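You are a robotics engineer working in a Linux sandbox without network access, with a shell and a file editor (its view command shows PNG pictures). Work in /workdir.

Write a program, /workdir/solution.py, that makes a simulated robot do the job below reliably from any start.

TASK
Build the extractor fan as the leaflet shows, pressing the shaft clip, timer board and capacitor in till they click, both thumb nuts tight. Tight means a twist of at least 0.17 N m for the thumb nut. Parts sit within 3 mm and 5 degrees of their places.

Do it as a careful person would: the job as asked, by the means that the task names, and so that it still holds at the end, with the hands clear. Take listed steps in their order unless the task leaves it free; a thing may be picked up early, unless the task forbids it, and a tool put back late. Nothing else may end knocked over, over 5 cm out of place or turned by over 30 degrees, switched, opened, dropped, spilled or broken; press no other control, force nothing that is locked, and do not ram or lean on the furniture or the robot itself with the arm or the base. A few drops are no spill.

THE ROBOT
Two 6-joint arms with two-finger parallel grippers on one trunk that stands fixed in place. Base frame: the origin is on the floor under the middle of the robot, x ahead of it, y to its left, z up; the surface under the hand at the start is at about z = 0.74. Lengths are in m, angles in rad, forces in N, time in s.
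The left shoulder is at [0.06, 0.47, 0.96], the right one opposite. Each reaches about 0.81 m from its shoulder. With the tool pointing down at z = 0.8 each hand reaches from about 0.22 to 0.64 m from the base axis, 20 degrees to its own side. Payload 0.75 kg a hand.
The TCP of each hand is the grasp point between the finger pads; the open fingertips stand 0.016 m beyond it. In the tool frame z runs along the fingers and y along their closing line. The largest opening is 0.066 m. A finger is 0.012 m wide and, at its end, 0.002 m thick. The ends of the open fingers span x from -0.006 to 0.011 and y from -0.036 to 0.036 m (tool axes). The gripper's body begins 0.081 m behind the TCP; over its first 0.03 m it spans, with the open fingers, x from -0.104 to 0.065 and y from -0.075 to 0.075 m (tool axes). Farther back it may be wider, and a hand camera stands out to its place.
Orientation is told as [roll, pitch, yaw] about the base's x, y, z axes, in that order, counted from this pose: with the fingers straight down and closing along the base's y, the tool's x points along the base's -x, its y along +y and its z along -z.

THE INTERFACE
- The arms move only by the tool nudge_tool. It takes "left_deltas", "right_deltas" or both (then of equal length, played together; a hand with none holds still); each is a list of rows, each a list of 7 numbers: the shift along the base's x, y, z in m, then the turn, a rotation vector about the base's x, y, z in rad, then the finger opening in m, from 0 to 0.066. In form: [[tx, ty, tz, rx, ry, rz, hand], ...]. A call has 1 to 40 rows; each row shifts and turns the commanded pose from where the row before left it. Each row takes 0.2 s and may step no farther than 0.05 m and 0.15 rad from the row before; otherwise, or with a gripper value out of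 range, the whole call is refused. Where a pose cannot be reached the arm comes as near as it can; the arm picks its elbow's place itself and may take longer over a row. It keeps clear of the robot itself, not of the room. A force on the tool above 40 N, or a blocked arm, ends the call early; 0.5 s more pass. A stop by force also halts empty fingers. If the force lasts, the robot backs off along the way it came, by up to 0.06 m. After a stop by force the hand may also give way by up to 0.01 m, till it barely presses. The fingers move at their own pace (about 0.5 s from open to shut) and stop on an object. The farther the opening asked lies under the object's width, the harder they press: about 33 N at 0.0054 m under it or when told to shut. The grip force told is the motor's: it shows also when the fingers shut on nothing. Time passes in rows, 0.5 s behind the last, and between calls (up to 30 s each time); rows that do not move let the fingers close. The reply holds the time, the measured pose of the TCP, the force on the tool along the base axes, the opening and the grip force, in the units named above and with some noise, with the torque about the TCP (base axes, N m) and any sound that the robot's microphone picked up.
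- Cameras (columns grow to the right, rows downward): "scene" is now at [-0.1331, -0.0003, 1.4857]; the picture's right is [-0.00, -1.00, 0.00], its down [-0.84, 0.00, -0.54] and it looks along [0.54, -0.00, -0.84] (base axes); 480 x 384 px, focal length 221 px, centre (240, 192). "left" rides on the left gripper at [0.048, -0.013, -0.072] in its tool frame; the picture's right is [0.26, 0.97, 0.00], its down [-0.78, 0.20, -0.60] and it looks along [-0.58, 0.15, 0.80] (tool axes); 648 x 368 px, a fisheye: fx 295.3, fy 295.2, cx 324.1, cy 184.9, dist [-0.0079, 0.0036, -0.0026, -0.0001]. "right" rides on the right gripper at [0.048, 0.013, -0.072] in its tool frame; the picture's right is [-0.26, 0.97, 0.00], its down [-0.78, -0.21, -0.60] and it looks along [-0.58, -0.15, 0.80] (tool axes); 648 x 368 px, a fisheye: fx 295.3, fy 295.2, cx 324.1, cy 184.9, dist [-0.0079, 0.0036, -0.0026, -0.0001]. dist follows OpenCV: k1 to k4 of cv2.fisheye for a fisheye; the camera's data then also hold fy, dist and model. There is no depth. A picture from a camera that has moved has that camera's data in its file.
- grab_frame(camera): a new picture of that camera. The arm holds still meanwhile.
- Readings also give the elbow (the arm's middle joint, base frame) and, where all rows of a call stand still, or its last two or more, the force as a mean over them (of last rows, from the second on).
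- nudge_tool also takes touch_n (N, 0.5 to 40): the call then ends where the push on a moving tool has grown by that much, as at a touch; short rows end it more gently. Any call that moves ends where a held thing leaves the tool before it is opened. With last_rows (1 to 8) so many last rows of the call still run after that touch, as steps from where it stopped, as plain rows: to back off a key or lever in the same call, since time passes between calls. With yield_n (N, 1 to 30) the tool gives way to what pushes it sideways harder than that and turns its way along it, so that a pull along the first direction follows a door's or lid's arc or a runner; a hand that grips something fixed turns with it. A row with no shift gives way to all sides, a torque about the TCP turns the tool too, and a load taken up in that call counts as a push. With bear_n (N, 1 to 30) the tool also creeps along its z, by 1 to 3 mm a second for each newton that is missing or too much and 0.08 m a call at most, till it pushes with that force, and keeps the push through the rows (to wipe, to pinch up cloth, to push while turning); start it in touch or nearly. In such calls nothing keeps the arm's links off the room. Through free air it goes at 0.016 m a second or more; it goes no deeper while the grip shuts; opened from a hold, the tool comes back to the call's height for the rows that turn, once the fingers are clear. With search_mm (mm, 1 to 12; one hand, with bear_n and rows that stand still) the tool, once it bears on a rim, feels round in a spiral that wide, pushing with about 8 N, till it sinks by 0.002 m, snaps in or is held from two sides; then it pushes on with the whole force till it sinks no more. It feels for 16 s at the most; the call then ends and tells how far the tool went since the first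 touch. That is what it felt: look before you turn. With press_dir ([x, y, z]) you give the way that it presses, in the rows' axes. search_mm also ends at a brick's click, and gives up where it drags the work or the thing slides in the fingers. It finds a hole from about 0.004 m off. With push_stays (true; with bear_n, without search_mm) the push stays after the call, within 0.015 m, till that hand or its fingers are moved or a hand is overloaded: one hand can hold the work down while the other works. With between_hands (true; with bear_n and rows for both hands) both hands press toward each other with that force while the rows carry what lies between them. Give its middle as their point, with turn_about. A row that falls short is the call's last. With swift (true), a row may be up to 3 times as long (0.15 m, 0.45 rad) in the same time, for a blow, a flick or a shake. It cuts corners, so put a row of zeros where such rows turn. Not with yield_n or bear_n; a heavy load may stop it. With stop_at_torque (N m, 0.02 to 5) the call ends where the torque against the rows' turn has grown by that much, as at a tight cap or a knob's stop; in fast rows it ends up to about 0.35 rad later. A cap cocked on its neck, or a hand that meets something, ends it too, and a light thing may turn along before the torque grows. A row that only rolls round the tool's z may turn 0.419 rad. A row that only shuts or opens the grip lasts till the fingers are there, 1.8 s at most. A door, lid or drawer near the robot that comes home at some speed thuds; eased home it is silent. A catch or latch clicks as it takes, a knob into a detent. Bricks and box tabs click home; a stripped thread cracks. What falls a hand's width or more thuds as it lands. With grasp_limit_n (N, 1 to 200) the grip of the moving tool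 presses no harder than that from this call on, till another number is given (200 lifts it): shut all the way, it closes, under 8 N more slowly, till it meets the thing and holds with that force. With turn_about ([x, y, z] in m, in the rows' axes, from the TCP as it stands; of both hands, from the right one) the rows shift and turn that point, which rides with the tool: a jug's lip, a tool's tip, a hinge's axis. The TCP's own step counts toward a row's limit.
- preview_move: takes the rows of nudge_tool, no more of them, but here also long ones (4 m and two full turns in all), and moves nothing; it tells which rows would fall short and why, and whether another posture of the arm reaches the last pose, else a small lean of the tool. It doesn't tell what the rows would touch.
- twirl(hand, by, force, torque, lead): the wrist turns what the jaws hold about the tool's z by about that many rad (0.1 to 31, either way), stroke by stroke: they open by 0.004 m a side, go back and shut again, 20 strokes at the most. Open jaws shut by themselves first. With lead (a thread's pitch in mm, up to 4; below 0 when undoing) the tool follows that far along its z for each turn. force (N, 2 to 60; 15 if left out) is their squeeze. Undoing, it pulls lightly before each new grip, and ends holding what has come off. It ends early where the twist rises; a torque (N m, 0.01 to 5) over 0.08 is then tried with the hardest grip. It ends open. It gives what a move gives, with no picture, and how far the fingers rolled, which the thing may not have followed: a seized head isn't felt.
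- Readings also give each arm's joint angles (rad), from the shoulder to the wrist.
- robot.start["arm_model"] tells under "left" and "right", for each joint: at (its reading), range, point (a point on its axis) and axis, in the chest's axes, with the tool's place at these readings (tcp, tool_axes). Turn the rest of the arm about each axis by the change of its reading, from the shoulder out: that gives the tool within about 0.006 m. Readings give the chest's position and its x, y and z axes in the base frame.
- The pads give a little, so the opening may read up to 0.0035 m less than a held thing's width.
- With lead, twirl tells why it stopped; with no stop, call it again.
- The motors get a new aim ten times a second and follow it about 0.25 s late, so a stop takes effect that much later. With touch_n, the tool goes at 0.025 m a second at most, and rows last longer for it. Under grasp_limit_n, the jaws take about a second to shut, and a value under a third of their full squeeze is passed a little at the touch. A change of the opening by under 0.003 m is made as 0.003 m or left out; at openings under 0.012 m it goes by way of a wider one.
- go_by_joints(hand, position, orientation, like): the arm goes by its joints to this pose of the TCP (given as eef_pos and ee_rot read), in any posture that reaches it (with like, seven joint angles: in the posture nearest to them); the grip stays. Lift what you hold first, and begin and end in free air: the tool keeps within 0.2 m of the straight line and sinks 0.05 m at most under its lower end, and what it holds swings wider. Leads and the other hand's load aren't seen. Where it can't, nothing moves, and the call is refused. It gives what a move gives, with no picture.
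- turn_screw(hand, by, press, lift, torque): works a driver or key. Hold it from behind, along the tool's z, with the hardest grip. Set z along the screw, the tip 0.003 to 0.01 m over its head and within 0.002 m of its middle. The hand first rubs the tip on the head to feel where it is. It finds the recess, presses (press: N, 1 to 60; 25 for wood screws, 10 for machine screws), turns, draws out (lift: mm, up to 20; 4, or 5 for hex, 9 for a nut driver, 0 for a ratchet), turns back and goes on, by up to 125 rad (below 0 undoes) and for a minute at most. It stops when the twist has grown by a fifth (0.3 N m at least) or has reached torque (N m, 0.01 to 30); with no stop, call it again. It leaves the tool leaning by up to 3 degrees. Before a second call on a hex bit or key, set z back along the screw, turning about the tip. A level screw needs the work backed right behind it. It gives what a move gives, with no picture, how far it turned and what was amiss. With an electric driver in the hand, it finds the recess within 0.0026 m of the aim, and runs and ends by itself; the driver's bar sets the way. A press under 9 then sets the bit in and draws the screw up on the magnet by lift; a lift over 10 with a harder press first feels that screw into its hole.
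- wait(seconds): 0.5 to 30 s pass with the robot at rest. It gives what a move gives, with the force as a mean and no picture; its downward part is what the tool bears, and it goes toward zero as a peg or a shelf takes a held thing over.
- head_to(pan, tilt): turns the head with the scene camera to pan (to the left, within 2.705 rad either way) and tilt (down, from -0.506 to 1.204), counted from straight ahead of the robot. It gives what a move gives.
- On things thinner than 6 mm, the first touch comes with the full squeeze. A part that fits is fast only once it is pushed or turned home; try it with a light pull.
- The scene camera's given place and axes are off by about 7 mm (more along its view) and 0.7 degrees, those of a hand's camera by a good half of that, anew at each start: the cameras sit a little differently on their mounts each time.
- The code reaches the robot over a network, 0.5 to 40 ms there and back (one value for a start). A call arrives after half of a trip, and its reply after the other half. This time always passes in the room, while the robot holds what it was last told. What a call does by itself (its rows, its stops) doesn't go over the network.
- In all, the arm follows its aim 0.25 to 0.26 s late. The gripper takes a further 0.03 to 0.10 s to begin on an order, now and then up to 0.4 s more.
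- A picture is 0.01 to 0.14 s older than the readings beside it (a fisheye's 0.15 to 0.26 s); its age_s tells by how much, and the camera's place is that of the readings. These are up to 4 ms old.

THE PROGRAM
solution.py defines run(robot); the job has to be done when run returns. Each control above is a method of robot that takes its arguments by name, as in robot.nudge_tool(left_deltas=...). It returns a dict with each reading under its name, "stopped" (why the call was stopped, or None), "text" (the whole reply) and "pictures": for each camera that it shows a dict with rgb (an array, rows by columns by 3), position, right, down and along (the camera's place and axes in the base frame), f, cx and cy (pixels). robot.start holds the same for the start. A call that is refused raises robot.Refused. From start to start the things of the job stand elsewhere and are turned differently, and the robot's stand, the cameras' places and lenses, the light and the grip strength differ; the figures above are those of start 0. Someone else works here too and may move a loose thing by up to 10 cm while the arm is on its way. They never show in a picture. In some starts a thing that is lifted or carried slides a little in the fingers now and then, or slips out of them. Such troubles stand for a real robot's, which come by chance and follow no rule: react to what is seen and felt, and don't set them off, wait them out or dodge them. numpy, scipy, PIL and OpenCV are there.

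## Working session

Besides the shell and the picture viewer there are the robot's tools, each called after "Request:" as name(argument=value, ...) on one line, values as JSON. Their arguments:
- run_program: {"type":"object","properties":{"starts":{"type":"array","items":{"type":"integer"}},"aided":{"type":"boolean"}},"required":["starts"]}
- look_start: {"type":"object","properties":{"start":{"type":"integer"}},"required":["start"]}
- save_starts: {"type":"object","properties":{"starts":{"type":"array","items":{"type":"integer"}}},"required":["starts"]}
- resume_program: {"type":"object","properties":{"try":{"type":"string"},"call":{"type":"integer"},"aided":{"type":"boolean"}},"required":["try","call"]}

Start 0 reads:
t: 0.0
left_eef_pos: [0.3166, 0.1583, 1.061]
left_ee_rot: [0.017, 0.014, -0.004]
left_ft_force: [0.2, 1.5, -0.5]
left_torque: [0.0, 0.04, 0.03]
left_width: 0.066
left_finger_force: 0.2
left_joint angles: [0.881, 0.168, 0.0, 1.354, 0.0, 1.644, 0.876]
left_elbow: [0.1289, 0.3861, 1.246]
right_eef_pos: [0.3311, -0.1229, 1.0469]
right_ee_rot: [-0.019, 0.014, 0.003]
right_ft_force: [-0.4, -1.1, 0.0]
right_torque: [0.01, 0.02, 0.01]
right_width: 0.066
right_finger_force: 0.0
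right_joint angles: [0.908, 0.3, 0.0, 1.211, 0.0, 1.655, 0.902]
right_elbow: [0.15, -0.3549, 1.2292]
chest position: [0.0001, -0.0001, 0.96]
chest axes: [[1.0, 0.0, 0.0], [0.0, 1.0, 0.0], [0.0, 0.0, 1.0]]
head pan, tilt: [-0.003, 1.002]
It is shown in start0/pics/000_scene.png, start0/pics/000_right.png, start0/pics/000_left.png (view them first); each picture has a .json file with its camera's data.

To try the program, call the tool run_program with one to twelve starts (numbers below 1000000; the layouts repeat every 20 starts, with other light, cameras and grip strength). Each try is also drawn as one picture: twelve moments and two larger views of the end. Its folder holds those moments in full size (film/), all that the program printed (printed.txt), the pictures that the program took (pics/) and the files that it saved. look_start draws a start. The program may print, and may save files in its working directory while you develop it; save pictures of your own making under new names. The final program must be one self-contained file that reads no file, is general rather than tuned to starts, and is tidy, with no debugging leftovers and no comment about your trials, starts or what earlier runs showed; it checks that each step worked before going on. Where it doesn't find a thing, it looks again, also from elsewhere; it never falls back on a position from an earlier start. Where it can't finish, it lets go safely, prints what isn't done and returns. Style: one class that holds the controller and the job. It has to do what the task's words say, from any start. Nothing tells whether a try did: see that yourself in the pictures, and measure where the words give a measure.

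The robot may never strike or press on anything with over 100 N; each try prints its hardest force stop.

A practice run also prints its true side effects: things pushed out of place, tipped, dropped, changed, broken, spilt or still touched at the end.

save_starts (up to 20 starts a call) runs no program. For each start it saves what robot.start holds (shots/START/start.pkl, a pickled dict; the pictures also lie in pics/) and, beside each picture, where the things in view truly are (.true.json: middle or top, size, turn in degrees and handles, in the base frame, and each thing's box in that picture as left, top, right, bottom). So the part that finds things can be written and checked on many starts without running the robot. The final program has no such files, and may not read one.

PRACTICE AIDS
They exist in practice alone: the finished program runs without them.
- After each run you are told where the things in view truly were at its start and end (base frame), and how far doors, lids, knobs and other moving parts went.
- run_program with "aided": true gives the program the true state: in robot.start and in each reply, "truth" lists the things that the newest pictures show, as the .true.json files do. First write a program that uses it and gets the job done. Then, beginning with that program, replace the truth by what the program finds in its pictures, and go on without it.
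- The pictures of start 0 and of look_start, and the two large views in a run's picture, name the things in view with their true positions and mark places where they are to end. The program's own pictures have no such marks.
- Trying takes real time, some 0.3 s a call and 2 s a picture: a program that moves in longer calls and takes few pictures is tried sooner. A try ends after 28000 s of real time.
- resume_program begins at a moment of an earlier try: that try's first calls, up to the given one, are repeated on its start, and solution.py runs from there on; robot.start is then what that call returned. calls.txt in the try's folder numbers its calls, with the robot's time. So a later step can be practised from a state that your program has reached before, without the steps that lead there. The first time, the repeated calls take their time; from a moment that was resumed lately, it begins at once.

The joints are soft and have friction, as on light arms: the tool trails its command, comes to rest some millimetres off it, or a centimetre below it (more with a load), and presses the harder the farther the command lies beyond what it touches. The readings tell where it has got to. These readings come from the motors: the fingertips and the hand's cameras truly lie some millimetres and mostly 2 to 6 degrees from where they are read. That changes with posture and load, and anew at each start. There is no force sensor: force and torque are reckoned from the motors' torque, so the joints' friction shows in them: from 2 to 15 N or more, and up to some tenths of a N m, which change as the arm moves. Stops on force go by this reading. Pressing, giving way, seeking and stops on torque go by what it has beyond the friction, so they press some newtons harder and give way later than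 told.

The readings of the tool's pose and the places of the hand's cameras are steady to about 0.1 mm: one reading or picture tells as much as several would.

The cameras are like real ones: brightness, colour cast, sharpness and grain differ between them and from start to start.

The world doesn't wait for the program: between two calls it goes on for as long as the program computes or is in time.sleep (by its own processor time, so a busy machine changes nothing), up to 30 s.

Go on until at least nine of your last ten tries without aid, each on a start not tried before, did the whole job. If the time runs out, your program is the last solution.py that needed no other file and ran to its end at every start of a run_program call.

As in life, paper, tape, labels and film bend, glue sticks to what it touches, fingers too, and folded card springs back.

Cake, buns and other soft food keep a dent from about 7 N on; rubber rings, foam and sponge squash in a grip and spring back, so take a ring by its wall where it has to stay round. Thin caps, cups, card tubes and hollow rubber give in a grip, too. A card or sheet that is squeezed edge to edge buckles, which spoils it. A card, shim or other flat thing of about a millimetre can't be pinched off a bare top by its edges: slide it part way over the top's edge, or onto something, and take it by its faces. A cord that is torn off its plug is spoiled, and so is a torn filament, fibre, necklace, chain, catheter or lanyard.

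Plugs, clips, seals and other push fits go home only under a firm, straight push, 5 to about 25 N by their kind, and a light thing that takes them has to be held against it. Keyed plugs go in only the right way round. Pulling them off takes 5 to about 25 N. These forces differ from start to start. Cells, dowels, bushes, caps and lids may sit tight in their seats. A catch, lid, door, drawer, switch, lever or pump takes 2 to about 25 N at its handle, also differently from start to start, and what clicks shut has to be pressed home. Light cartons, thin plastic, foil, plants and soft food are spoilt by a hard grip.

```bash
cd /workdir; ls -laR . | head -100; for f in start0/pics/*.json; do echo $f; cat $f; echo; done; nproc; free -g; python3 -V; pip list 2>/dev/null
```

```text
.:
total 16
drwxr-xr-x  4 agent agent 4096 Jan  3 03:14 .
drwxr-xr-x 22 root  root  4096 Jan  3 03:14 ..
drwxr-xr-x  2 agent agent 4096 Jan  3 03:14 pics
drwxr-xr-x  3 agent agent 4096 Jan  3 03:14 start0

./pics:
total 8
drwxr-xr-x 2 agent agent 4096 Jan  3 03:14 .
drwxr-xr-x 4 agent agent 4096 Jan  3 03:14 ..

./start0:
total 12
drwxr-xr-x 3 agent agent 4096 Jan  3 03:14 .
drwxr-xr-x 4 agent agent 4096 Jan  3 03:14 ..
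drwxr-xr-x 2 agent agent 4096 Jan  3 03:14 pics

./start0/pics:
total 952
drwxr-xr-x 2 agent agent   4096 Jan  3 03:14 .
drwxr-xr-x 3 agent agent   4096 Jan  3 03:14 ..
-rw-r--r-- 1 agent agent    273 Jan  1  1970 000_left.json
-rw-r--r-- 1 agent agent 318433 Jan  1  1970 000_left.png
-rw-r--r-- 1 agent agent    278 Jan  1  1970 000_right.json
-rw-r--r-- 1 agent agent 380523 Jan  1  1970 000_right.png
-rw-r--r-- 1 agent agent    198 Jan  1  1970 000_scene.json
-rw-r--r-- 1 agent agent 250328 Jan  1  1970 000_scene.png
start0/pics/000_left.json
{"position": [0.2697, 0.1446, 1.1344], "right": [-0.2517, 0.9676, 0.021], "down": [0.7852, 0.1914, 0.5889], "along": [0.5658, 0.1646, -0.808], "f": 295.3, "cx": 324.1, "cy": 184.9, "fy": 295.2, "dist": [-0.0079, 0.0036, -0.0026, -0.0001], "model": "fisheye", "age_s": 0.21}
start0/pics/000_right.json
{"position": [0.2831, -0.1084, 1.1204], "right": [0.2527, 0.9673, -0.0226], "down": [0.7853, -0.1914, 0.5888], "along": [0.5652, -0.1667, -0.808], "f": 295.3, "cx": 324.1, "cy": 184.9, "fy": 295.2, "dist": [-0.0079, 0.0036, -0.0026, -0.0001], "model": "fisheye", "age_s": 0.224}
start0/pics/000_scene.json
{"position": [-0.1331, -0.0003, 1.4857], "right": [-0.0039, -1.0, 0.0], "down": [-0.8427, 0.0033, -0.5384], "along": [0.5383, -0.0021, -0.8427], "f": 221.3, "cx": 240.0, "cy": 192.0, "age_s": 0.022}
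2
               total        used        free      shared  buff/cache   available
Mem:               3           0           3           0           0           3
Swap:              0           0           0
Python 3.13.15
```

View /workdir/start0/pics/000_scene.png

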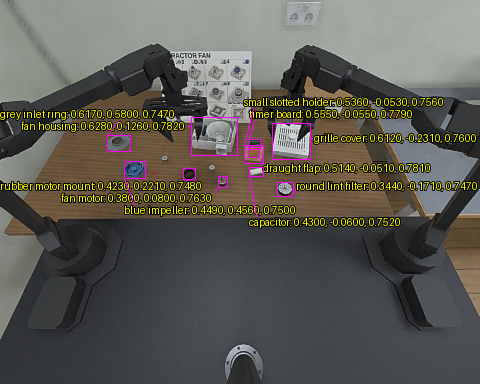

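View /workdir/start0/pics/000_right.png

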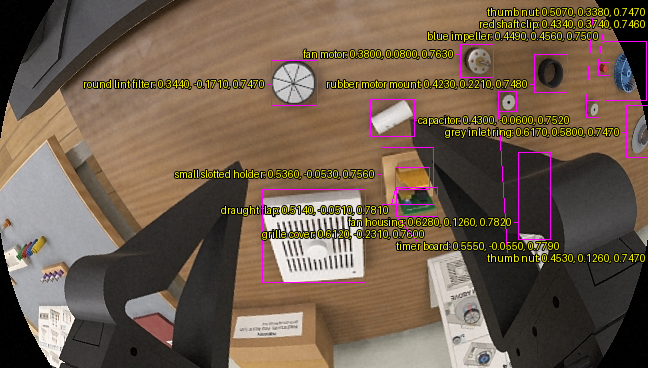

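View /workdir/start0/pics/000_left.png

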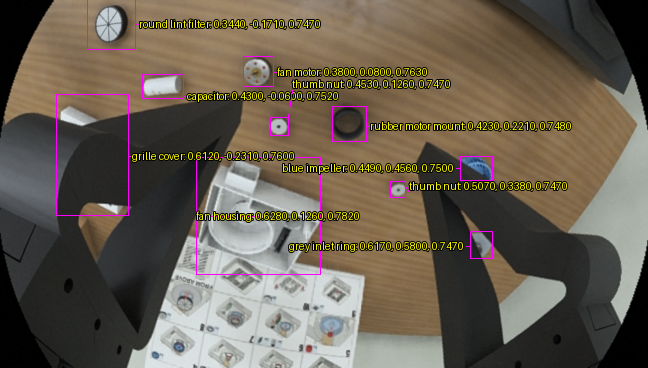

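Request:
save_starts(starts=[0,1,2,3,4,5,6,7,8,9,10,11,12,13,14,15,16,17,18,19])

```text
shots/0: start.pkl, pics/000_scene.true.json, pics/000_right.true.json, pics/000_left.true.json
shots/1: start.pkl, pics/000_scene.true.json, pics/000_right.true.json, pics/000_left.true.json
shots/2: start.pkl, pics/000_scene.true.json, pics/000_right.true.json, pics/000_left.true.json
shots/3: start.pkl, pics/000_scene.true.json, pics/000_right.true.json, pics/000_left.true.json
shots/4: start.pkl, pics/000_scene.true.json, pics/000_right.true.json, pics/000_left.true.json
shots/5: start.pkl, pics/000_scene.true.json, pics/000_right.true.json, pics/000_left.true.json
shots/6: start.pkl, pics/000_scene.true.json, pics/000_right.true.json, pics/000_left.true.json
shots/7: start.pkl, pics/000_scene.true.json, pics/000_right.true.json, pics/000_left.true.json
shots/8: start.pkl, pics/000_scene.true.json, pics/000_right.true.json, pics/000_left.true.json
shots/9: start.pkl, pics/000_scene.true.json, pics/000_right.true.json, pics/000_left.true.json
shots/10: start.pkl, pics/000_scene.true.json, pics/000_right.true.json, pics/000_left.true.json
shots/11: start.pkl, pics/000_scene.true.json, pics/000_right.true.json, pics/000_left.true.json
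shots/12: start.pkl, pics/000_scene.true.json, pics/000_right.true.json, pics/000_left.true.json
shots/13: start.pkl, pics/000_scene.true.json, pics/000_right.true.json, pics/000_left.true.json
shots/14: start.pkl, pics/000_scene.true.json, pics/000_right.true.json, pics/000_left.true.json
shots/15: start.pkl, pics/000_scene.true.json, pics/000_right.true.json, pics/000_left.true.json
shots/16: start.pkl, pics/000_scene.true.json, pics/000_right.true.json, pics/000_left.true.json
shots/17: start.pkl, pics/000_scene.true.json, pics/000_right.true.json, pics/000_left.true.json
shots/18: start.pkl, pics/000_scene.true.json, pics/000_right.true.json, pics/000_left.true.json
shots/19: start.pkl, pics/000_scene.true.json, pics/000_right.true.json, pics/000_left.true.json
```

Request:
look_start(start=1)

```text
t: 0.0
left_eef_pos: [0.3745, 0.1839, 0.9879]
left_ee_rot: [0.017, 0.018, -0.003]
left_ft_force: [0.2, 0.6, 0.5]
left_torque: [0.05, -0.02, 0.0]
left_width: 0.066
left_finger_force: 0.2
left_joint angles: [0.738, 0.257, 0.0, 1.471, 0.0, 1.438, 0.733]
left_elbow: [0.159, 0.3799, 1.2352]
right_eef_pos: [0.392, -0.1377, 0.9599]
right_ee_rot: [-0.014, 0.017, 0.007]
right_ft_force: [-0.6, -1.0, -0.3]
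right_torque: [-0.03, 0.03, -0.02]
right_width: 0.066
right_finger_force: 0.0
right_joint angles: [0.785, 0.426, 0.0, 1.309, 0.002, 1.429, 0.777]
right_elbow: [0.186, -0.3441, 1.2092]
chest position: [-0.0, 0.0001, 0.9599]
chest axes: [[1.0, 0.0004, 0.0], [-0.0004, 1.0, 0.0], [0.0, 0.0, 1.0]]
head pan, tilt: [0.197, 1.002]
pictures: runs/002_start1/pics/000_scene.png, runs/002_start1/pics/000_right.png, runs/002_start1/pics/000_left.png
```

```bash
cd /workdir; ls -R shots/0 runs; cat shots/0/pics/000_scene.true.json; echo; python3 -c "
import pickle
d=pickle.load(open('shots/0/start.pkl','rb'))
for k,v in d.items():
    if k=='pictures':
        for c,p in v.items(): print(c,{kk:(vv if kk!='rgb' else vv.shape) for kk,vv in p.items()})
    else: print(k,':',v)
"; python3 -c "
import numpy,scipy,cv2,PIL;print(numpy.__version__,scipy.__version__,cv2.__version__,PIL.__version__)"; python3 -c "import matplotlib"; python3 -c "import torch"; python3 -c "import sklearn"; python3 -c "import mujoco"; which gcc g++ cc
```

```text
runs:
002_start1

runs/002_start1:
pics

runs/002_start1/pics:
000_left.json
000_left.png
000_right.json
000_right.png
000_scene.json
000_scene.png

shots/0:
pics
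start.pkl

shots/0/pics:
000_left.json
000_left.png
000_left.true.json
000_right.json
000_right.png
000_right.true.json
000_scene.json
000_scene.png
000_scene.true.json
{"time_s": 0.0, "things": [{"name": "fan housing", "centre": [0.628, 0.126, 0.782], "size": [0.18, 0.173, 0.084], "yaw": 81.0, "tilt": 0, "foot_top_z": [0.74, 0.824], "box": [191, 117, 237, 155]}, {"name": "draught flap", "centre": [0.514, -0.051, 0.781], "size": [0.046, 0.003, 0.062], "yaw": -96.0, "tilt": 0, "foot_top_z": [0.75, 0.811], "box": [248, 147, 259, 157]}, {"name": "rubber motor mount", "centre": [0.423, 0.221, 0.748], "size": [0.046, 0.046, 0.017], "yaw": -94.0, "tilt": 0, "foot_top_z": [0.74, 0.757], "box": [183, 168, 195, 179]}, {"name": "fan motor", "centre": [0.38, 0.08, 0.763], "size": [0.036, 0.036, 0.046], "yaw": 76.0, "tilt": 0, "foot_top_z": [0.74, 0.786], "box": [218, 176, 227, 187]}, {"name": "blue impeller", "centre": [0.449, 0.456, 0.75], "size": [0.076, 0.076, 0.021], "yaw": -55.0, "tilt": 0, "foot_top_z": [0.74, 0.761], "box": [124, 161, 145, 178]}, {"name": "grey inlet ring", "centre": [0.617, 0.58, 0.747], "size": [0.106, 0.106, 0.014], "yaw": -163.0, "tilt": 0, "foot_top_z": [0.74, 0.754], "box": [107, 135, 130, 151]}, {"name": "round lint filter", "centre": [0.344, -0.171, 0.747], "size": [0.058, 0.057, 0.014], "yaw": 98.0, "tilt": 0, "foot_top_z": [0.74, 0.754], "box": [277, 182, 293, 196]}, {"name": "grille cover", "centre": [0.612, -0.231, 0.76], "size": [0.187, 0.157, 0.041], "yaw": -12.0, "tilt": 0, "foot_top_z": [0.74, 0.781], "box": [272, 123, 310, 159]}, {"name": "red shaft clip", "centre": [0.434, 0.374, 0.746], "size": [0.015, 0.015, 0.012], "yaw": -164.0, "tilt": 0, "foot_top_z": [0.74, 0.752]}, {"name": "timer board", "centre": [0.555, -0.055, 0.779], "size": [0.013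, 0.05, 0.058], "yaw": 174.0, "tilt": 2, "foot_top_z": [0.75, 0.808], "box": [249, 139, 260, 149]}, {"name": "capacitor", "centre": [0.43, -0.06, 0.752], "size": [0.025, 0.025, 0.054], "yaw": 105.0, "tilt": 90, "foot_top_z": [0.74, 0.765], "box": [249, 167, 263, 176]}, {"name": "thumb nut", "centre": [0.507, 0.338, 0.747], "size": [0.024, 0.023, 0.014], "yaw": -108.0, "tilt": 0, "foot_top_z": [0.74, 0.754]}, {"name": "thumb nut", "centre": [0.453, 0.126, 0.747], "size": [0.024, 0.023, 0.014], "yaw": 91.0, "tilt": 0, "foot_top_z": [0.74, 0.754]}, {"name": "small slotted holder", "centre": [0.536, -0.053, 0.756], "size": [0.08, 0.09, 0.032], "yaw": -96.0, "tilt": 0, "foot_top_z": [0.74, 0.772], "box": [244, 145, 263, 163]}]}
stopped : None
text : t: 0.0
left_eef_pos: [0.3166, 0.1583, 1.061]
left_ee_rot: [0.017, 0.014, -0.004]
left_ft_force: [0.2, 1.5, -0.5]
left_torque: [0.0, 0.04, 0.03]
left_width: 0.066
left_finger_force: 0.2
left_joint angles: [0.881, 0.168, 0.0, 1.354, 0.0, 1.644, 0.876]
left_elbow: [0.1289, 0.3861, 1.246]
right_eef_pos: [0.3311, -0.1229, 1.0469]
right_ee_rot: [-0.019, 0.014, 0.003]
right_ft_force: [-0.4, -1.1, 0.0]
right_torque: [0.01, 0.02, 0.01]
right_width: 0.066
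right_finger_force: 0.0
right_joint angles: [0.908, 0.3, 0.0, 1.211, 0.0, 1.655, 0.902]
right_elbow: [0.15, -0.3549, 1.2292]
chest position: [0.0001, -0.0001, 0.96]
chest axes: [[1.0, 0.0, 0.0], [0.0, 1.0, 0.0], [0.0, 0.0, 1.0]]
head pan, tilt: [-0.003, 1.002]
t : 0.0
left_eef_pos : [0.3166, 0.1583, 1.061]
left_ee_rot : [0.017, 0.014, -0.004]
left_ft_force : [0.2, 1.5, -0.5]
left_torque : [0.0, 0.04, 0.03]
left_width : 0.066
left_finger_force : 0.2
left_joint angles : [0.881, 0.168, 0.0, 1.354, 0.0, 1.644, 0.876]
left_elbow : [0.1289, 0.3861, 1.246]
right_eef_pos : [0.3311, -0.1229, 1.0469]
right_ee_rot : [-0.019, 0.014, 0.003]
right_ft_force : [-0.4, -1.1, 0.0]
right_torque : [0.01, 0.02, 0.01]
right_width : 0.066
right_finger_force : 0.0
right_joint angles : [0.908, 0.3, 0.0, 1.211, 0.0, 1.655, 0.902]
right_elbow : [0.15, -0.3549, 1.2292]
chest position : [0.0001, -0.0001, 0.96]
chest axes : [[1.0, 0.0, 0.0], [0.0, 1.0, 0.0], [0.0, 0.0, 1.0]]
head pan, tilt : [-0.003, 1.002]
scene {'position': array([-1.3310e-01, -3.0000e-04,  1.4857e+00]), 'right': array([-0.0039, -1.    ,  0.    ]), 'down': array([-0.8427,  0.0033, -0.5384]), 'along': array([ 0.5383, -0.0021, -0.8427]), 'f': 221.3, 'cx': 240.0, 'cy': 192.0, 'age_s': 0.022, 'rgb': (384, 480, 3)}
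right {'position': array([ 0.2831, -0.1084,  1.1204]), 'right': array([ 0.2527,  0.9673, -0.0226]), 'down': array([ 0.7853, -0.1914,  0.5888]), 'along': array([ 0.5652, -0.1667, -0.808 ]), 'f': 295.3, 'cx': 324.1, 'cy': 184.9, 'fy': 295.2, 'dist': array([-0.0079,  0.0036, -0.0026, -0.0001]), 'model': 'fisheye', 'age_s': 0.224, 'rgb': (368, 648, 3)}
left {'position': array([0.2697, 0.1446, 1.1344]), 'right': array([-0.2517,  0.9676,  0.021 ]), 'down': array([0.7852, 0.1914, 0.5889]), 'along': array([ 0.5658,  0.1646, -0.808 ]), 'f': 295.3, 'cx': 324.1, 'cy': 184.9, 'fy': 295.2, 'dist': array([-0.0079,  0.0036, -0.0026, -0.0001]), 'model': 'fisheye', 'age_s': 0.21, 'rgb': (368, 648, 3)}
arm_model : {'left': {'at': [0.88209, 0.16738, 0.0, 1.35403, -0.00017, 1.64358, 0.87685], 'range': [[-3.05433, 3.05433], [-1.81514, 1.22173], [0.0, 0.0], [0.03491, 3.10669], [-3.05433, 3.05433], [-1.8326, 2.19911], [-3.05433, 3.05433]], 'point': [[0.06, 0.47, -0.0481], [0.06, 0.47, 0.0], [0.06, 0.47, 0.0], [0.1291, 0.3861, 0.2859], [0.256, 0.2319, 0.2958], [0.3195, 0.1547, 0.3007], [0.318, 0.1566, 0.196]], 'axis': [[0.0, 0.0, -1.0], [0.772, 0.6356, 0.0], [0.0, 0.0, 0.0], [0.772, 0.6356, 0.0], [-0.6348, 0.7711, -0.0494], [0.772, 0.6356, 0.0002], [0.0147, -0.0181, 0.9997]], 'slides': [False, False, False, False, False, False, False], 'tcp': [0.3167, 0.1584, 0.101], 'tool_axes': [[-0.9999, 0.0043, 0.014], [0.0046, 0.9998, 0.0181], [-0.0139, 0.0181, -0.9997]]}, 'right': {'at': [0.9074, 0.30072, 0.0, 1.21039, 0.00035, 1.6544, 0.90321], 'range': [[-3.05433, 3.05433], [-1.81514, 1.22173], [0.0, 0.0], [0.03491, 3.10669], [-3.05433, 3.05433], [-1.8326, 2.19911], [-3.05433, 3.05433]], 'point': [[0.06, -0.47, -0.048], [0.06, -0.47, 0.0], [0.06, -0.47, 0.0], [0.1497, -0.3552, 0.2689], [0.2727, -0.1979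, 0.2808], [0.3341, -0.1192, 0.2868], [0.3326, -0.1212, 0.1821]], 'axis': [[0.0, 0.0, 1.0], [-0.7879, 0.6158, 0.0], [0.0, 0.0, 0.0], [-0.7879, 0.6158, 0.0], [0.6147, 0.7865, 0.0596], [-0.7879, 0.6158, 0.0004], [-0.0151, -0.0186, -0.9997]], 'slides': [False, False, False, False, False, False, False], 'tcp': [0.3312, -0.1229, 0.0871], 'tool_axes': [[-0.9999, -0.0033, 0.0143], [-0.0036, 0.9998, -0.0186], [-0.0143, -0.0186, -0.9997]]}}
2.3.5 1.16.1 4.12.0 12.3.0Traceback (most recent call last):
  File "<string>", line 1, in <module>
    import matplotlib
ModuleNotFoundError: No module named 'matplotlib'
Traceback (most recent call last):
  File "<string>", line 1, in <module>
    import torch
ModuleNotFoundError: No module named 'torch'
Traceback (most recent call last):
  File "<string>", line 1, in <module>
    import sklearn
ModuleNotFoundError: No module named 'sklearn'
which: no gcc in (/usr/local/sbin:/usr/local/bin:/usr/sbin:/usr/bin:/sbin:/bin)
which: no g++ in (/usr/local/sbin:/usr/local/bin:/usr/sbin:/usr/bin:/sbin:/bin)
which: no cc in (/usr/local/sbin:/usr/local/bin:/usr/sbin:/usr/bin:/sbin:/bin)
```

View /workdir/runs/002_start1/pics/000_scene.png

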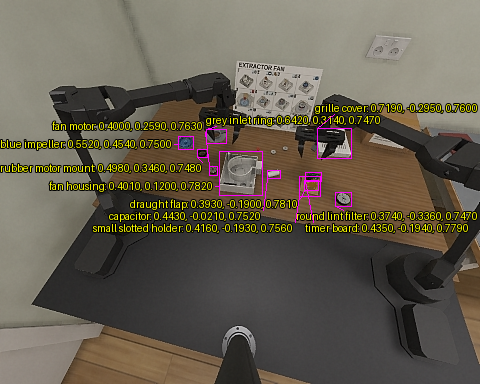

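```bash
cd /workdir; cat > truth.py <<'E'
import json,glob
def truth(s):
    out=[]
    for c in ['scene','left','right']:
        for t in json.load(open(f'shots/{s}/pics/000_{c}.true.json'))['things']:
            if not any(o['name']==t['name'] and o['centre']==t['centre'] for o in out): out.append(t)
    return out
if __name__=='__main__':
    T={s:truth(s) for s in range(20)}
    names=sorted({t['name'] for s in T for t in T[s]})
    for n in names:
        print(n)
        for s in T:
            print('  ',s,[ (t['centre'],t['size'],t['yaw'],t['tilt']) for t in T[s] if t['name']==n])
E
python3 truth.py
```

```text
blue impeller
   0 [([0.449, 0.456, 0.75], [0.076, 0.076, 0.021], -55.0, 0)]
   1 [([0.552, 0.454, 0.75], [0.076, 0.076, 0.021], 95.0, 0)]
   2 [([0.474, 0.274, 0.75], [0.076, 0.076, 0.021], -14.0, 0)]
   3 [([0.475, 0.511, 0.75], [0.076, 0.076, 0.021], 50.0, 0)]
   4 [([0.36, 0.479, 0.75], [0.076, 0.076, 0.021], -27.0, 0)]
   5 [([0.362, 0.473, 0.75], [0.076, 0.076, 0.021], -32.0, 0)]
   6 [([0.582, 0.3, 0.75], [0.076, 0.076, 0.021], 109.0, 0)]
   7 [([0.468, 0.553, 0.75], [0.076, 0.076, 0.021], -145.0, 0)]
   8 [([0.342, 0.457, 0.75], [0.076, 0.076, 0.021], 92.0, 0)]
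   9 [([0.332, 0.399, 0.75], [0.076, 0.076, 0.021], -13.0, 0)]
   10 [([0.471, 0.63, 0.75], [0.076, 0.076, 0.021], 17.0, 0)]
   11 [([0.32, 0.239, 0.75], [0.076, 0.076, 0.021], -100.0, 0)]
   12 [([0.355, 0.378, 0.75], [0.076, 0.076, 0.021], 155.0, 0)]
   13 [([0.348, 0.18, 0.75], [0.076, 0.076, 0.021], -89.0, 0)]
   14 [([0.319, 0.558, 0.75], [0.076, 0.076, 0.021], 142.0, 0)]
   15 [([0.388, 0.39, 0.75], [0.076, 0.076, 0.021], 55.0, 0)]
   16 [([0.345, 0.48, 0.75], [0.076, 0.076, 0.021], 0.0, 0)]
   17 [([0.412, 0.196, 0.75], [0.076, 0.076, 0.021], 67.0, 0)]
   18 [([0.479, 0.315, 0.75], [0.076, 0.076, 0.021], -141.0, 0)]
   19 [([0.647, 0.681, 0.75], [0.076, 0.076, 0.021], -175.0, 0)]
capacitor
   0 [([0.43, -0.06, 0.752], [0.025, 0.025, 0.054], 105.0, 90)]
   1 [([0.443, -0.021, 0.752], [0.025, 0.025, 0.054], 121.0, 90)]
   2 [([0.469, -0.134, 0.752], [0.025, 0.025, 0.054], 127.0, 90)]
   3 [([0.312, -0.318, 0.752], [0.025, 0.025, 0.054], -105.0, 90)]
   4 [([0.621, -0.04, 0.752], [0.025, 0.025, 0.054], 25.0, 90)]
   5 [([0.44, -0.306, 0.752], [0.025, 0.025, 0.054], 49.0, 90)]
   6 [([0.413, -0.285, 0.752], [0.025, 0.025, 0.054], -10.0, 90)]
   7 [([0.539, -0.214, 0.752], [0.025, 0.025, 0.054], -1.0, 90)]
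   8 [([0.46, -0.103, 0.752], [0.025, 0.025, 0.054], -54.0, 90)]
   9 []
   10 [([0.515, 0.019, 0.752], [0.025, 0.025, 0.054], -168.0, 90)]
   11 [([0.641, -0.027, 0.752], [0.025, 0.025, 0.054], 98.0, 90)]
   12 [([0.571, -0.113, 0.752], [0.025, 0.025, 0.054], 86.0, 90)]
   13 [([0.335, 0.082, 0.752], [0.025, 0.025, 0.054], -154.0, 90)]
   14 [([0.439, 0.083, 0.752], [0.025, 0.025, 0.054], -126.0, 90)]
   15 [([0.587, 0.006, 0.752], [0.025, 0.025, 0.054], 180.0, 90)]
   16 [([0.503, 0.101, 0.752], [0.025, 0.025, 0.054], 170.0, 90)]
   17 [([0.371, -0.289, 0.752], [0.025, 0.025, 0.054], 141.0, 90)]
   18 [([0.601, -0.04, 0.752], [0.025, 0.025, 0.054], -165.0, 90)]
   19 [([0.342, -0.109, 0.752], [0.025, 0.025, 0.054], 19.0, 90)]
draught flap
   0 [([0.514, -0.051, 0.781], [0.046, 0.003, 0.062], -96.0, 0)]
   1 [([0.393, -0.19, 0.781], [0.046, 0.003, 0.062], -95.0, 0)]
   2 [([0.328, -0.082, 0.781], [0.046, 0.003, 0.062], -80.0, 0)]
   3 [([0.443, -0.133, 0.781], [0.046, 0.003, 0.062], -110.0, 0)]
   4 [([0.444, -0.092, 0.781], [0.046, 0.003, 0.062], -80.0, 0)]
   5 [([0.402, -0.097, 0.781], [0.046, 0.003, 0.062], -110.0, 0)]
   6 [([0.361, -0.107, 0.781], [0.046, 0.003, 0.062], -80.0, 0)]
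   7 [([0.462, -0.09, 0.781], [0.046, 0.003, 0.062], -70.0, 0)]
   8 [([0.321, 0.003, 0.781], [0.046, 0.003, 0.062], -76.0, 0)]
   9 [([0.492, -0.111, 0.781], [0.046, 0.003, 0.062], -97.0, 0)]
   10 [([0.379, -0.013, 0.781], [0.046, 0.003, 0.062], -92.0, 0)]
   11 [([0.413, -0.159, 0.781], [0.046, 0.003, 0.062], -96.0, 0)]
   12 [([0.365, -0.104, 0.781], [0.046, 0.003, 0.062], -87.0, 0)]
   13 [([0.344, -0.101, 0.781], [0.046, 0.003, 0.062], -82.0, 0)]
   14 [([0.55, 0.105, 0.781], [0.046, 0.003, 0.062], -64.0, 0)]
   15 [([0.391, -0.032, 0.781], [0.046, 0.003, 0.062], -73.0, 0)]
   16 [([0.433, -0.056, 0.781], [0.046, 0.003, 0.062], -101.0, 0)]
   17 [([0.436, -0.19, 0.781], [0.046, 0.003, 0.062], -90.0, 0)]
   18 [([0.361, -0.102, 0.781], [0.046, 0.003, 0.062], -65.0, 0)]
   19 [([0.444, -0.008, 0.781], [0.046, 0.003, 0.062], -112.0, 0)]
fan housing
   0 [([0.628, 0.126, 0.782], [0.18, 0.173, 0.084], 81.0, 0)]
   1 [([0.401, 0.12, 0.782], [0.18, 0.173, 0.084], -175.0, 0)]
   2 [([0.569, 0.069, 0.782], [0.18, 0.173, 0.084], 173.0, 0)]
   3 [([0.544, 0.019, 0.782], [0.18, 0.173, 0.084], 1.0, 0)]
   4 [([0.468, 0.135, 0.782], [0.18, 0.173, 0.084], -99.0, 0)]
   5 [([0.514, 0.131, 0.782], [0.18, 0.173, 0.084], -83.0, 0)]
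   6 [([0.567, 0.04, 0.782], [0.18, 0.173, 0.084], 171.0, 0)]
   7 [([0.61, 0.189, 0.782], [0.18, 0.173, 0.084], -110.0, 0)]
   8 [([0.401, 0.252, 0.782], [0.18, 0.173, 0.084], -180.0, 0)]
   9 [([0.549, 0.06, 0.782], [0.18, 0.173, 0.084], -93.0, 0)]
   10 [([0.593, 0.178, 0.782], [0.18, 0.173, 0.084], 72.0, 0)]
   11 [([0.517, 0.221, 0.782], [0.18, 0.173, 0.084], 15.0, 0)]
   12 [([0.374, 0.075, 0.782], [0.18, 0.173, 0.084], 102.0, 0)]
   13 [([0.593, 0.096, 0.782], [0.18, 0.173, 0.084], -7.0, 0)]
   14 [([0.418, 0.341, 0.782], [0.18, 0.173, 0.084], 2.0, 0)]
   15 [([0.512, 0.198, 0.782], [0.18, 0.173, 0.084], -90.0, 0)]
   16 [([0.354, 0.134, 0.782], [0.18, 0.173, 0.084], 88.0, 0)]
   17 [([0.392, 0.028, 0.782], [0.18, 0.173, 0.084], -178.0, 0)]
   18 [([0.527, 0.113, 0.782], [0.18, 0.173, 0.084], -90.0, 0)]
   19 [([0.372, 0.162, 0.782], [0.18, 0.173, 0.084], -90.0, 0)]
fan motor
   0 [([0.38, 0.08, 0.763], [0.036, 0.036, 0.046], 76.0, 0)]
   1 [([0.4, 0.259, 0.763], [0.036, 0.036, 0.046], -134.0, 0)]
   2 [([0.346, 0.06, 0.763], [0.036, 0.036, 0.046], -62.0, 0)]
   3 [([0.428, 0.225, 0.763], [0.036, 0.036, 0.046], -176.0, 0)]
   4 [([0.444, 0.346, 0.763], [0.036, 0.036, 0.046], -174.0, 0)]
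   5 [([0.421, 0.298, 0.763], [0.036, 0.036, 0.046], -83.0, 0)]
   6 [([0.412, -0.002, 0.763], [0.036, 0.036, 0.046], -32.0, 0)]
   7 [([0.406, 0.34, 0.763], [0.036, 0.036, 0.046], -105.0, 0)]
   8 [([0.593, 0.333, 0.763], [0.036, 0.036, 0.046], -105.0, 0)]
   9 [([0.346, 0.273, 0.763], [0.036, 0.036, 0.046], 63.0, 0)]
   10 [([0.576, 0.379, 0.763], [0.036, 0.036, 0.046], -115.0, 0)]
   11 [([0.335, 0.144, 0.763], [0.036, 0.036, 0.046], 82.0, 0)]
   12 [([0.522, 0.168, 0.763], [0.036, 0.036, 0.046], -161.0, 0)]
   13 [([0.271, 0.271, 0.763], [0.036, 0.036, 0.046], 174.0, 0)]
   14 [([0.571, 0.331, 0.763], [0.036, 0.036, 0.046], -138.0, 0)]
   15 [([0.39, 0.196, 0.763], [0.036, 0.036, 0.046], 177.0, 0)]
   16 [([0.358, 0.362, 0.763], [0.036, 0.036, 0.046], -85.0, 0)]
   17 [([0.531, 0.002, 0.763], [0.036, 0.036, 0.046], 146.0, 0)]
   18 [([0.576, 0.285, 0.763], [0.036, 0.036, 0.046], 44.0, 0)]
   19 [([0.361, 0.44, 0.763], [0.036, 0.036, 0.046], 145.0, 0)]
grey inlet ring
   0 [([0.617, 0.58, 0.747], [0.106, 0.106, 0.014], -163.0, 0)]
   1 [([0.642, 0.314, 0.747], [0.106, 0.106, 0.014], -145.0, 0)]
   2 [([0.623, 0.284, 0.747], [0.106, 0.106, 0.014], -105.0, 0)]
   3 [([0.708, 0.339, 0.747], [0.106, 0.106, 0.014], -125.0, 0)]
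   4 [([0.67, 0.18, 0.747], [0.106, 0.106, 0.014], -167.0, 0)]
   5 [([0.691, 0.418, 0.747], [0.106, 0.106, 0.014], 93.0, 0)]
   6 [([0.404, 0.286, 0.747], [0.106, 0.106, 0.014], -178.0, 0)]
   7 [([0.656, 0.544, 0.747], [0.106, 0.106, 0.014], 96.0, 0)]
   8 [([0.67, 0.49, 0.747], [0.106, 0.106, 0.014], -176.0, 0)]
   9 [([0.6, 0.423, 0.747], [0.106, 0.106, 0.014], 115.0, 0)]
   10 [([0.627, 0.599, 0.747], [0.106, 0.106, 0.014], 113.0, 0)]
   11 [([0.303, 0.423, 0.747], [0.106, 0.106, 0.014], -72.0, 0)]
   12 [([0.578, 0.362, 0.747], [0.106, 0.106, 0.014], -7.0, 0)]
   13 [([0.606, 0.361, 0.747], [0.106, 0.106, 0.014], 68.0, 0)]
   14 [([0.616, 0.455, 0.747], [0.106, 0.106, 0.014], 144.0, 0)]
   15 [([0.592, 0.374, 0.747], [0.106, 0.106, 0.014], -84.0, 0)]
   16 [([0.503, 0.365, 0.747], [0.106, 0.106, 0.014], -22.0, 0)]
   17 [([0.739, 0.34, 0.747], [0.106, 0.106, 0.014], -62.0, 0)]
   18 [([0.693, 0.443, 0.747], [0.106, 0.106, 0.014], -50.0, 0)]
   19 [([0.586, 0.484, 0.747], [0.106, 0.106, 0.014], -3.0, 0)]
grille cover
   0 [([0.612, -0.231, 0.76], [0.187, 0.157, 0.041], -12.0, 0)]
   1 [([0.719, -0.295, 0.76], [0.187, 0.157, 0.041], 7.0, 0)]
   2 [([0.608, -0.149, 0.76], [0.187, 0.157, 0.041], 92.0, 0)]
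   3 [([0.558, -0.356, 0.76], [0.187, 0.157, 0.041], -76.0, 0)]
   4 [([0.636, -0.203, 0.76], [0.187, 0.157, 0.041], 81.0, 0)]
   5 [([0.621, -0.087, 0.76], [0.187, 0.157, 0.041], 95.0, 0)]
   6 [([0.678, -0.242, 0.76], [0.187, 0.157, 0.041], -91.0, 0)]
   7 [([0.696, -0.097, 0.76], [0.187, 0.157, 0.041], -63.0, 0)]
   8 [([0.608, -0.191, 0.76], [0.187, 0.157, 0.041], -80.0, 0)]
   9 [([0.701, -0.212, 0.76], [0.187, 0.157, 0.041], 156.0, 0)]
   10 [([0.635, -0.125, 0.76], [0.187, 0.157, 0.041], 80.0, 0)]
   11 [([0.602, -0.212, 0.76], [0.187, 0.157, 0.041], -95.0, 0)]
   12 [([0.51, -0.273, 0.76], [0.187, 0.157, 0.041], -75.0, 0)]
   13 [([0.615, -0.214, 0.76], [0.187, 0.157, 0.041], 94.0, 0)]
   14 [([0.565, -0.057, 0.76], [0.187, 0.157, 0.041], -11.0, 0)]
   15 [([0.598, -0.14, 0.76], [0.187, 0.157, 0.041], -3.0, 0)]
   16 [([0.609, -0.123, 0.76], [0.187, 0.157, 0.041], 88.0, 0)]
   17 [([0.627, -0.229, 0.76], [0.187, 0.157, 0.041], 112.0, 0)]
   18 [([0.605, -0.231, 0.76], [0.187, 0.157, 0.041], -177.0, 0)]
   19 [([0.696, -0.102, 0.76], [0.187, 0.157, 0.041], -84.0, 0)]
red shaft clip
   0 [([0.434, 0.374, 0.746], [0.015, 0.015, 0.012], -164.0, 0)]
   1 []
   2 [([0.341, 0.226, 0.746], [0.015, 0.015, 0.012], 76.0, 0)]
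   3 [([0.312, 0.255, 0.746], [0.015, 0.015, 0.012], -174.0, 0)]
   4 []
   5 [([0.385, 0.099, 0.746], [0.015, 0.015, 0.012], -160.0, 0)]
   6 [([0.708, 0.18, 0.746], [0.015, 0.015, 0.012], -160.0, 0)]
   7 [([0.423, 0.064, 0.746], [0.015, 0.015, 0.012], -35.0, 0)]
   8 []
   9 [([0.536, 0.279, 0.746], [0.015, 0.015, 0.012], -71.0, 0)]
   10 [([0.695, 0.322, 0.746], [0.015, 0.015, 0.012], 151.0, 0)]
   11 [([0.49, 0.034, 0.746], [0.015, 0.015, 0.012], -142.0, 0)]
   12 [([0.543, -0.004, 0.746], [0.015, 0.015, 0.012], -178.0, 0)]
   13 [([0.475, -0.048, 0.746], [0.015, 0.015, 0.012], -25.0, 0)]
   14 []
   15 [([0.536, 0.508, 0.746], [0.015, 0.015, 0.012], -38.0, 0)]
   16 []
   17 [([0.342, 0.362, 0.746], [0.015, 0.015, 0.012], 6.0, 0)]
   18 [([0.412, 0.004, 0.746], [0.015, 0.015, 0.012], 76.0, 0)]
   19 [([0.496, 0.135, 0.746], [0.015, 0.015, 0.012], -77.0, 0)]
round lint filter
   0 [([0.344, -0.171, 0.747], [0.058, 0.057, 0.014], 98.0, 0)]
   1 [([0.374, -0.336, 0.747], [0.058, 0.057, 0.014], 148.0, 0)]
   2 [([0.467, -0.237, 0.747], [0.058, 0.057, 0.014], 7.0, 0)]
   3 [([0.271, -0.177, 0.747], [0.058, 0.057, 0.014], -128.0, 0)]
   4 [([0.367, -0.24, 0.747], [0.058, 0.057, 0.014], -122.0, 0)]
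   5 [([0.304, -0.238, 0.747], [0.058, 0.057, 0.014], -105.0, 0)]
   6 [([0.365, -0.203, 0.747], [0.058, 0.057, 0.014], 11.0, 0)]
   7 [([0.553, -0.336, 0.747], [0.058, 0.057, 0.014], -32.0, 0)]
   8 [([0.361, -0.195, 0.747], [0.058, 0.057, 0.014], -109.0, 0)]
   9 [([0.37, -0.05, 0.747], [0.058, 0.057, 0.014], 127.0, 0)]
   10 [([0.353, -0.221, 0.747], [0.058, 0.057, 0.014], -95.0, 0)]
   11 [([0.331, -0.239, 0.747], [0.058, 0.057, 0.014], -49.0, 0)]
   12 [([0.338, -0.283, 0.747], [0.058, 0.057, 0.014], -129.0, 0)]
   13 [([0.399, -0.255, 0.747], [0.058, 0.057, 0.014], -125.0, 0)]
   14 [([0.39, -0.18, 0.747], [0.058, 0.057, 0.014], -83.0, 0)]
   15 [([0.525, -0.29, 0.747], [0.058, 0.057, 0.014], -61.0, 0)]
   16 [([0.468, -0.245, 0.747], [0.058, 0.057, 0.014], 0.0, 0)]
   17 [([0.364, -0.426, 0.747], [0.058, 0.057, 0.014], 33.0, 0)]
   18 [([0.293, -0.283, 0.747], [0.058, 0.057, 0.014], -23.0, 0)]
   19 [([0.599, -0.28, 0.747], [0.058, 0.057, 0.014], 102.0, 0)]
rubber motor mount
   0 [([0.423, 0.221, 0.748], [0.046, 0.046, 0.017], -94.0, 0)]
   1 [([0.498, 0.346, 0.748], [0.046, 0.046, 0.017], -124.0, 0)]
   2 [([0.421, 0.555, 0.748], [0.046, 0.046, 0.017], -167.0, 0)]
   3 [([0.649, 0.166, 0.748], [0.046, 0.046, 0.017], 73.0, 0)]
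   4 [([0.561, 0.4, 0.748], [0.046, 0.046, 0.017], -88.0, 0)]
   5 [([0.67, 0.155, 0.748], [0.046, 0.046, 0.017], 138.0, 0)]
   6 [([0.411, 0.17, 0.748], [0.046, 0.046, 0.017], -71.0, 0)]
   7 [([0.42, 0.262, 0.748], [0.046, 0.046, 0.017], 81.0, 0)]
   8 [([0.56, -0.009, 0.748], [0.046, 0.046, 0.017], -149.0, 0)]
   9 [([0.377, 0.158, 0.748], [0.046, 0.046, 0.017], -21.0, 0)]
   10 [([0.578, 0.478, 0.748], [0.046, 0.046, 0.017], 37.0, 0)]
   11 [([0.284, -0.043, 0.748], [0.046, 0.046, 0.017], -161.0, 0)]
   12 [([0.471, 0.27, 0.748], [0.046, 0.046, 0.017], -172.0, 0)]
   13 [([0.618, 0.541, 0.748], [0.046, 0.046, 0.017], -59.0, 0)]
   14 [([0.429, 0.166, 0.748], [0.046, 0.046, 0.017], -155.0, 0)]
   15 [([0.698, 0.439, 0.748], [0.046, 0.046, 0.017], -79.0, 0)]
   16 [([0.323, -0.045, 0.748], [0.046, 0.046, 0.017], 155.0, 0)]
   17 [([0.639, 0.146, 0.748], [0.046, 0.046, 0.017], -142.0, 0)]
   18 [([0.279, 0.444, 0.748], [0.046, 0.046, 0.017], -168.0, 0)]
   19 [([0.512, 0.319, 0.748], [0.046, 0.046, 0.017], -121.0, 0)]
small slotted holder
   0 [([0.536, -0.053, 0.756], [0.08, 0.09, 0.032], -96.0, 0)]
   1 [([0.416, -0.193, 0.756], [0.08, 0.09, 0.032], -95.0, 0)]
   2 [([0.351, -0.078, 0.756], [0.08, 0.09, 0.032], -80.0, 0)]
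   3 [([0.465, -0.14, 0.756], [0.08, 0.09, 0.032], -110.0, 0)]
   4 []
   5 [([0.424, -0.105, 0.756], [0.08, 0.09, 0.032], -110.0, 0)]
   6 [([0.384, -0.103, 0.756], [0.08, 0.09, 0.032], -80.0, 0)]
   7 [([0.483, -0.082, 0.756], [0.08, 0.09, 0.032], -70.0, 0)]
   8 [([0.343, 0.008, 0.756], [0.08, 0.09, 0.032], -76.0, 0)]
   9 [([0.514, -0.114, 0.756], [0.08, 0.09, 0.032], -97.0, 0)]
   10 [([0.402, -0.013, 0.756], [0.08, 0.09, 0.032], -92.0, 0)]
   11 [([0.435, -0.161, 0.756], [0.08, 0.09, 0.032], -96.0, 0)]
   12 [([0.388, -0.103, 0.756], [0.08, 0.09, 0.032], -87.0, 0)]
   13 [([0.367, -0.098, 0.756], [0.08, 0.09, 0.032], -82.0, 0)]
   14 [([0.57, 0.115, 0.756], [0.08, 0.09, 0.032], -64.0, 0)]
   15 [([0.413, -0.025, 0.756], [0.08, 0.09, 0.032], -73.0, 0)]
   16 [([0.456, -0.061, 0.756], [0.08, 0.09, 0.032], -101.0, 0)]
   17 [([0.459, -0.19, 0.756], [0.08, 0.09, 0.032], -90.0, 0)]
   18 [([0.381, -0.092, 0.756], [0.08, 0.09, 0.032], -65.0, 0)]
   19 [([0.466, -0.017, 0.756], [0.08, 0.09, 0.032], -112.0, 0)]
thumb nut
   0 [([0.507, 0.338, 0.747], [0.024, 0.023, 0.014], -108.0, 0), ([0.453, 0.126, 0.747], [0.024, 0.023, 0.014], 91.0, 0)]
   1 [([0.618, -0.062, 0.747], [0.024, 0.023, 0.014], -153.0, 0)]
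   2 [([0.455, 0.368, 0.747], [0.024, 0.023, 0.014], -41.0, 0), ([0.361, 0.391, 0.747], [0.024, 0.023, 0.014], 2.0, 0)]
   3 [([0.49, 0.174, 0.747], [0.024, 0.023, 0.014], 31.0, 0), ([0.546, 0.326, 0.747], [0.024, 0.023, 0.014], -94.0, 0)]
   4 [([0.484, 0.0, 0.747], [0.024, 0.023, 0.014], -145.0, 0), ([0.47, 0.433, 0.747], [0.024, 0.023, 0.014], 31.0, 0)]
   5 [([0.453, -0.012, 0.747], [0.024, 0.023, 0.014], -68.0, 0), ([0.672, 0.222, 0.747], [0.024, 0.023, 0.014], -43.0, 0)]
   6 [([0.456, 0.426, 0.747], [0.024, 0.023, 0.014], -128.0, 0), ([0.507, -0.131, 0.747], [0.024, 0.023, 0.014], 73.0, 0)]
   7 [([0.592, 0.377, 0.747], [0.024, 0.023, 0.014], -145.0, 0), ([0.481, 0.446, 0.747], [0.024, 0.023, 0.014], -125.0, 0)]
   8 [([0.443, 0.121, 0.747], [0.024, 0.023, 0.014], 45.0, 0)]
   9 [([0.348, 0.068, 0.747], [0.024, 0.023, 0.014], 84.0, 0), ([0.432, 0.357, 0.747], [0.024, 0.023, 0.014], 178.0, 0)]
   10 [([0.217, 0.324, 0.747], [0.024, 0.023, 0.014], -79.0, 0), ([0.447, 0.277, 0.747], [0.024, 0.023, 0.014], -147.0, 0)]
   11 [([0.521, 0.362, 0.747], [0.024, 0.023, 0.014], 23.0, 0), ([0.549, 0.487, 0.747], [0.024, 0.023, 0.014], 101.0, 0)]
   12 [([0.408, 0.234, 0.747], [0.024, 0.023, 0.014], -38.0, 0), ([0.609, 0.159, 0.747], [0.024, 0.023, 0.014], 51.0, 0)]
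   13 [([0.555, 0.252, 0.747], [0.024, 0.023, 0.014], -101.0, 0), ([0.491, 0.35, 0.747], [0.024, 0.023, 0.014], -21.0, 0)]
   14 [([0.481, 0.542, 0.747], [0.024, 0.023, 0.014], -146.0, 0)]
   15 [([0.354, 0.476, 0.747], [0.024, 0.023, 0.014], 136.0, 0), ([0.658, 0.238, 0.747], [0.024, 0.023, 0.014], -111.0, 0)]
   16 [([0.514, 0.248, 0.747], [0.024, 0.023, 0.014], 5.0, 0), ([0.561, 0.155, 0.747], [0.024, 0.023, 0.014], 56.0, 0)]
   17 [([0.575, 0.233, 0.747], [0.024, 0.023, 0.014], 150.0, 0), ([0.412, 0.393, 0.747], [0.024, 0.023, 0.014], 3.0, 0)]
   18 [([0.355, 0.104, 0.747], [0.024, 0.023, 0.014], 144.0, 0)]
   19 [([0.428, 0.313, 0.747], [0.024, 0.023, 0.014], -152.0, 0)]
timer board
   0 [([0.555, -0.055, 0.779], [0.013, 0.05, 0.058], 174.0, 2)]
   1 [([0.435, -0.194, 0.779], [0.013, 0.05, 0.058], 175.0, 2)]
   2 [([0.369, -0.075, 0.779], [0.013, 0.05, 0.058], -170.0, 2)]
   3 [([0.483, -0.147, 0.779], [0.013, 0.05, 0.058], 160.0, 2)]
   4 [([0.485, -0.085, 0.779], [0.013, 0.05, 0.058], -170.0, 2)]
   5 [([0.441, -0.112, 0.779], [0.013, 0.05, 0.058], 160.0, 2)]
   6 [([0.402, -0.099, 0.779], [0.013, 0.05, 0.058], -170.0, 2)]
   7 [([0.501, -0.076, 0.779], [0.013, 0.05, 0.058], -160.0, 2)]
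   8 [([0.361, 0.013, 0.779], [0.013, 0.05, 0.058], -166.0, 2)]
   9 [([0.533, -0.116, 0.779], [0.013, 0.05, 0.058], 173.0, 2)]
   10 [([0.421, -0.014, 0.779], [0.013, 0.05, 0.058], 178.0, 2)]
   11 [([0.454, -0.163, 0.779], [0.013, 0.05, 0.058], 174.0, 2)]
   12 [([0.406, -0.102, 0.779], [0.013, 0.05, 0.058], -177.0, 2)]
   13 [([0.385, -0.095, 0.779], [0.013, 0.05, 0.058], -172.0, 2)]
   14 [([0.587, 0.124, 0.779], [0.013, 0.05, 0.058], -154.0, 2)]
   15 [([0.431, -0.02, 0.779], [0.013, 0.05, 0.058], -163.0, 2)]
   16 [([0.474, -0.064, 0.779], [0.013, 0.05, 0.058], 169.0, 2)]
   17 [([0.478, -0.19, 0.779], [0.013, 0.05, 0.058], -180.0, 2)]
   18 [([0.398, -0.084, 0.779], [0.013, 0.05, 0.058], -155.0, 2)]
   19 [([0.483, -0.024, 0.779], [0.013, 0.05, 0.058], 158.0, 2)]
yellow brush barrel
   0 []
   1 []
   2 []
   3 []
   4 [([0.378, -1.042, 0.769], [0.023, 0.023, 0.058], -90.0, 0)]
   5 []
   6 []
   7 []
   8 []
   9 []
   10 []
   11 []
   12 []
   13 []
   14 []
   15 []
   16 []
   17 []
   18 []
   19 []
```

```bash
cd /workdir; python3 -c "
import pickle,numpy as np,cv2
ims=[]
for s in range(20):
    d=pickle.load(open(f'shots/{s}/start.pkl','rb'))
    print(s,d['left_eef_pos'],d['right_eef_pos'],d['head pan, tilt'],d['chest position'],d['pictures']['scene']['f'],d['pictures']['scene']['position'],d['pictures']['left']['f'],d['pictures']['right']['f'])
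    ims.append(d['pictures']['scene']['rgb'][30:260,40:440])
M=np.vstack([np.hstack(ims[i*4:i*4+4]) for i in range(5)])
cv2.imwrite('pics/all_scene.png',M[:,:,::-1])
"
```

```text
0 [0.3166, 0.1583, 1.061] [0.3311, -0.1229, 1.0469] [-0.003, 1.002] [0.0001, -0.0001, 0.96] 221.3 [-1.3310e-01 -3.0000e-04  1.4857e+00] 295.3 295.3
1 [0.3745, 0.1839, 0.9879] [0.392, -0.1377, 0.9599] [0.197, 1.002] [-0.0, 0.0001, 0.9599] 196.3 [-0.1344  0.0144  1.4858] 295.3 295.3
2 [0.3903, 0.2396, 1.0462] [0.2728, -0.0942, 1.0785] [0.279, 0.756] [0.0, 0.0002, 0.9599] 246.4 [-0.1218  0.0244  1.5058] 295.3 295.3
3 [0.3553, 0.2197, 0.9922] [0.2767, -0.0815, 1.0622] [0.056, 0.822] [0.0, -0.0002, 0.9601] 200.8 [-0.122   0.0048  1.5002] 295.3 295.3
4 [0.4169, 0.3584, 1.0071] [0.3806, -0.6366, 0.9508] [0.26, 0.997] [0.0, 0.0001, 0.96] 179.9 [-0.1351  0.0191  1.4861] 295.3 295.3
5 [0.3622, 0.209, 0.9959] [0.3346, -0.1086, 0.9942] [0.079, 0.911] [0.0001, 0.0, 0.96] 249.0 [-0.1274  0.0063  1.4927] 295.3 295.3Traceback (most recent call last):
  File "<string>", line 6, in <module>
    print(s,d['left_eef_pos'],d['right_eef_pos'],d['head pan, tilt'],d['chest position'],d['pictures']['scene']['f'],d['pictures']['scene']['position'],d['pictures']['left']['f'],d['pictures']['right']['f'])
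                                                 ~^^^^^^^^^^^^^^^^^^
KeyError: 'head pan, tilt'
```

View /workdir/pics/all_scene.png

```text
The path /workdir/pics/all_scene.png does not exist. Please provide a valid path.
```

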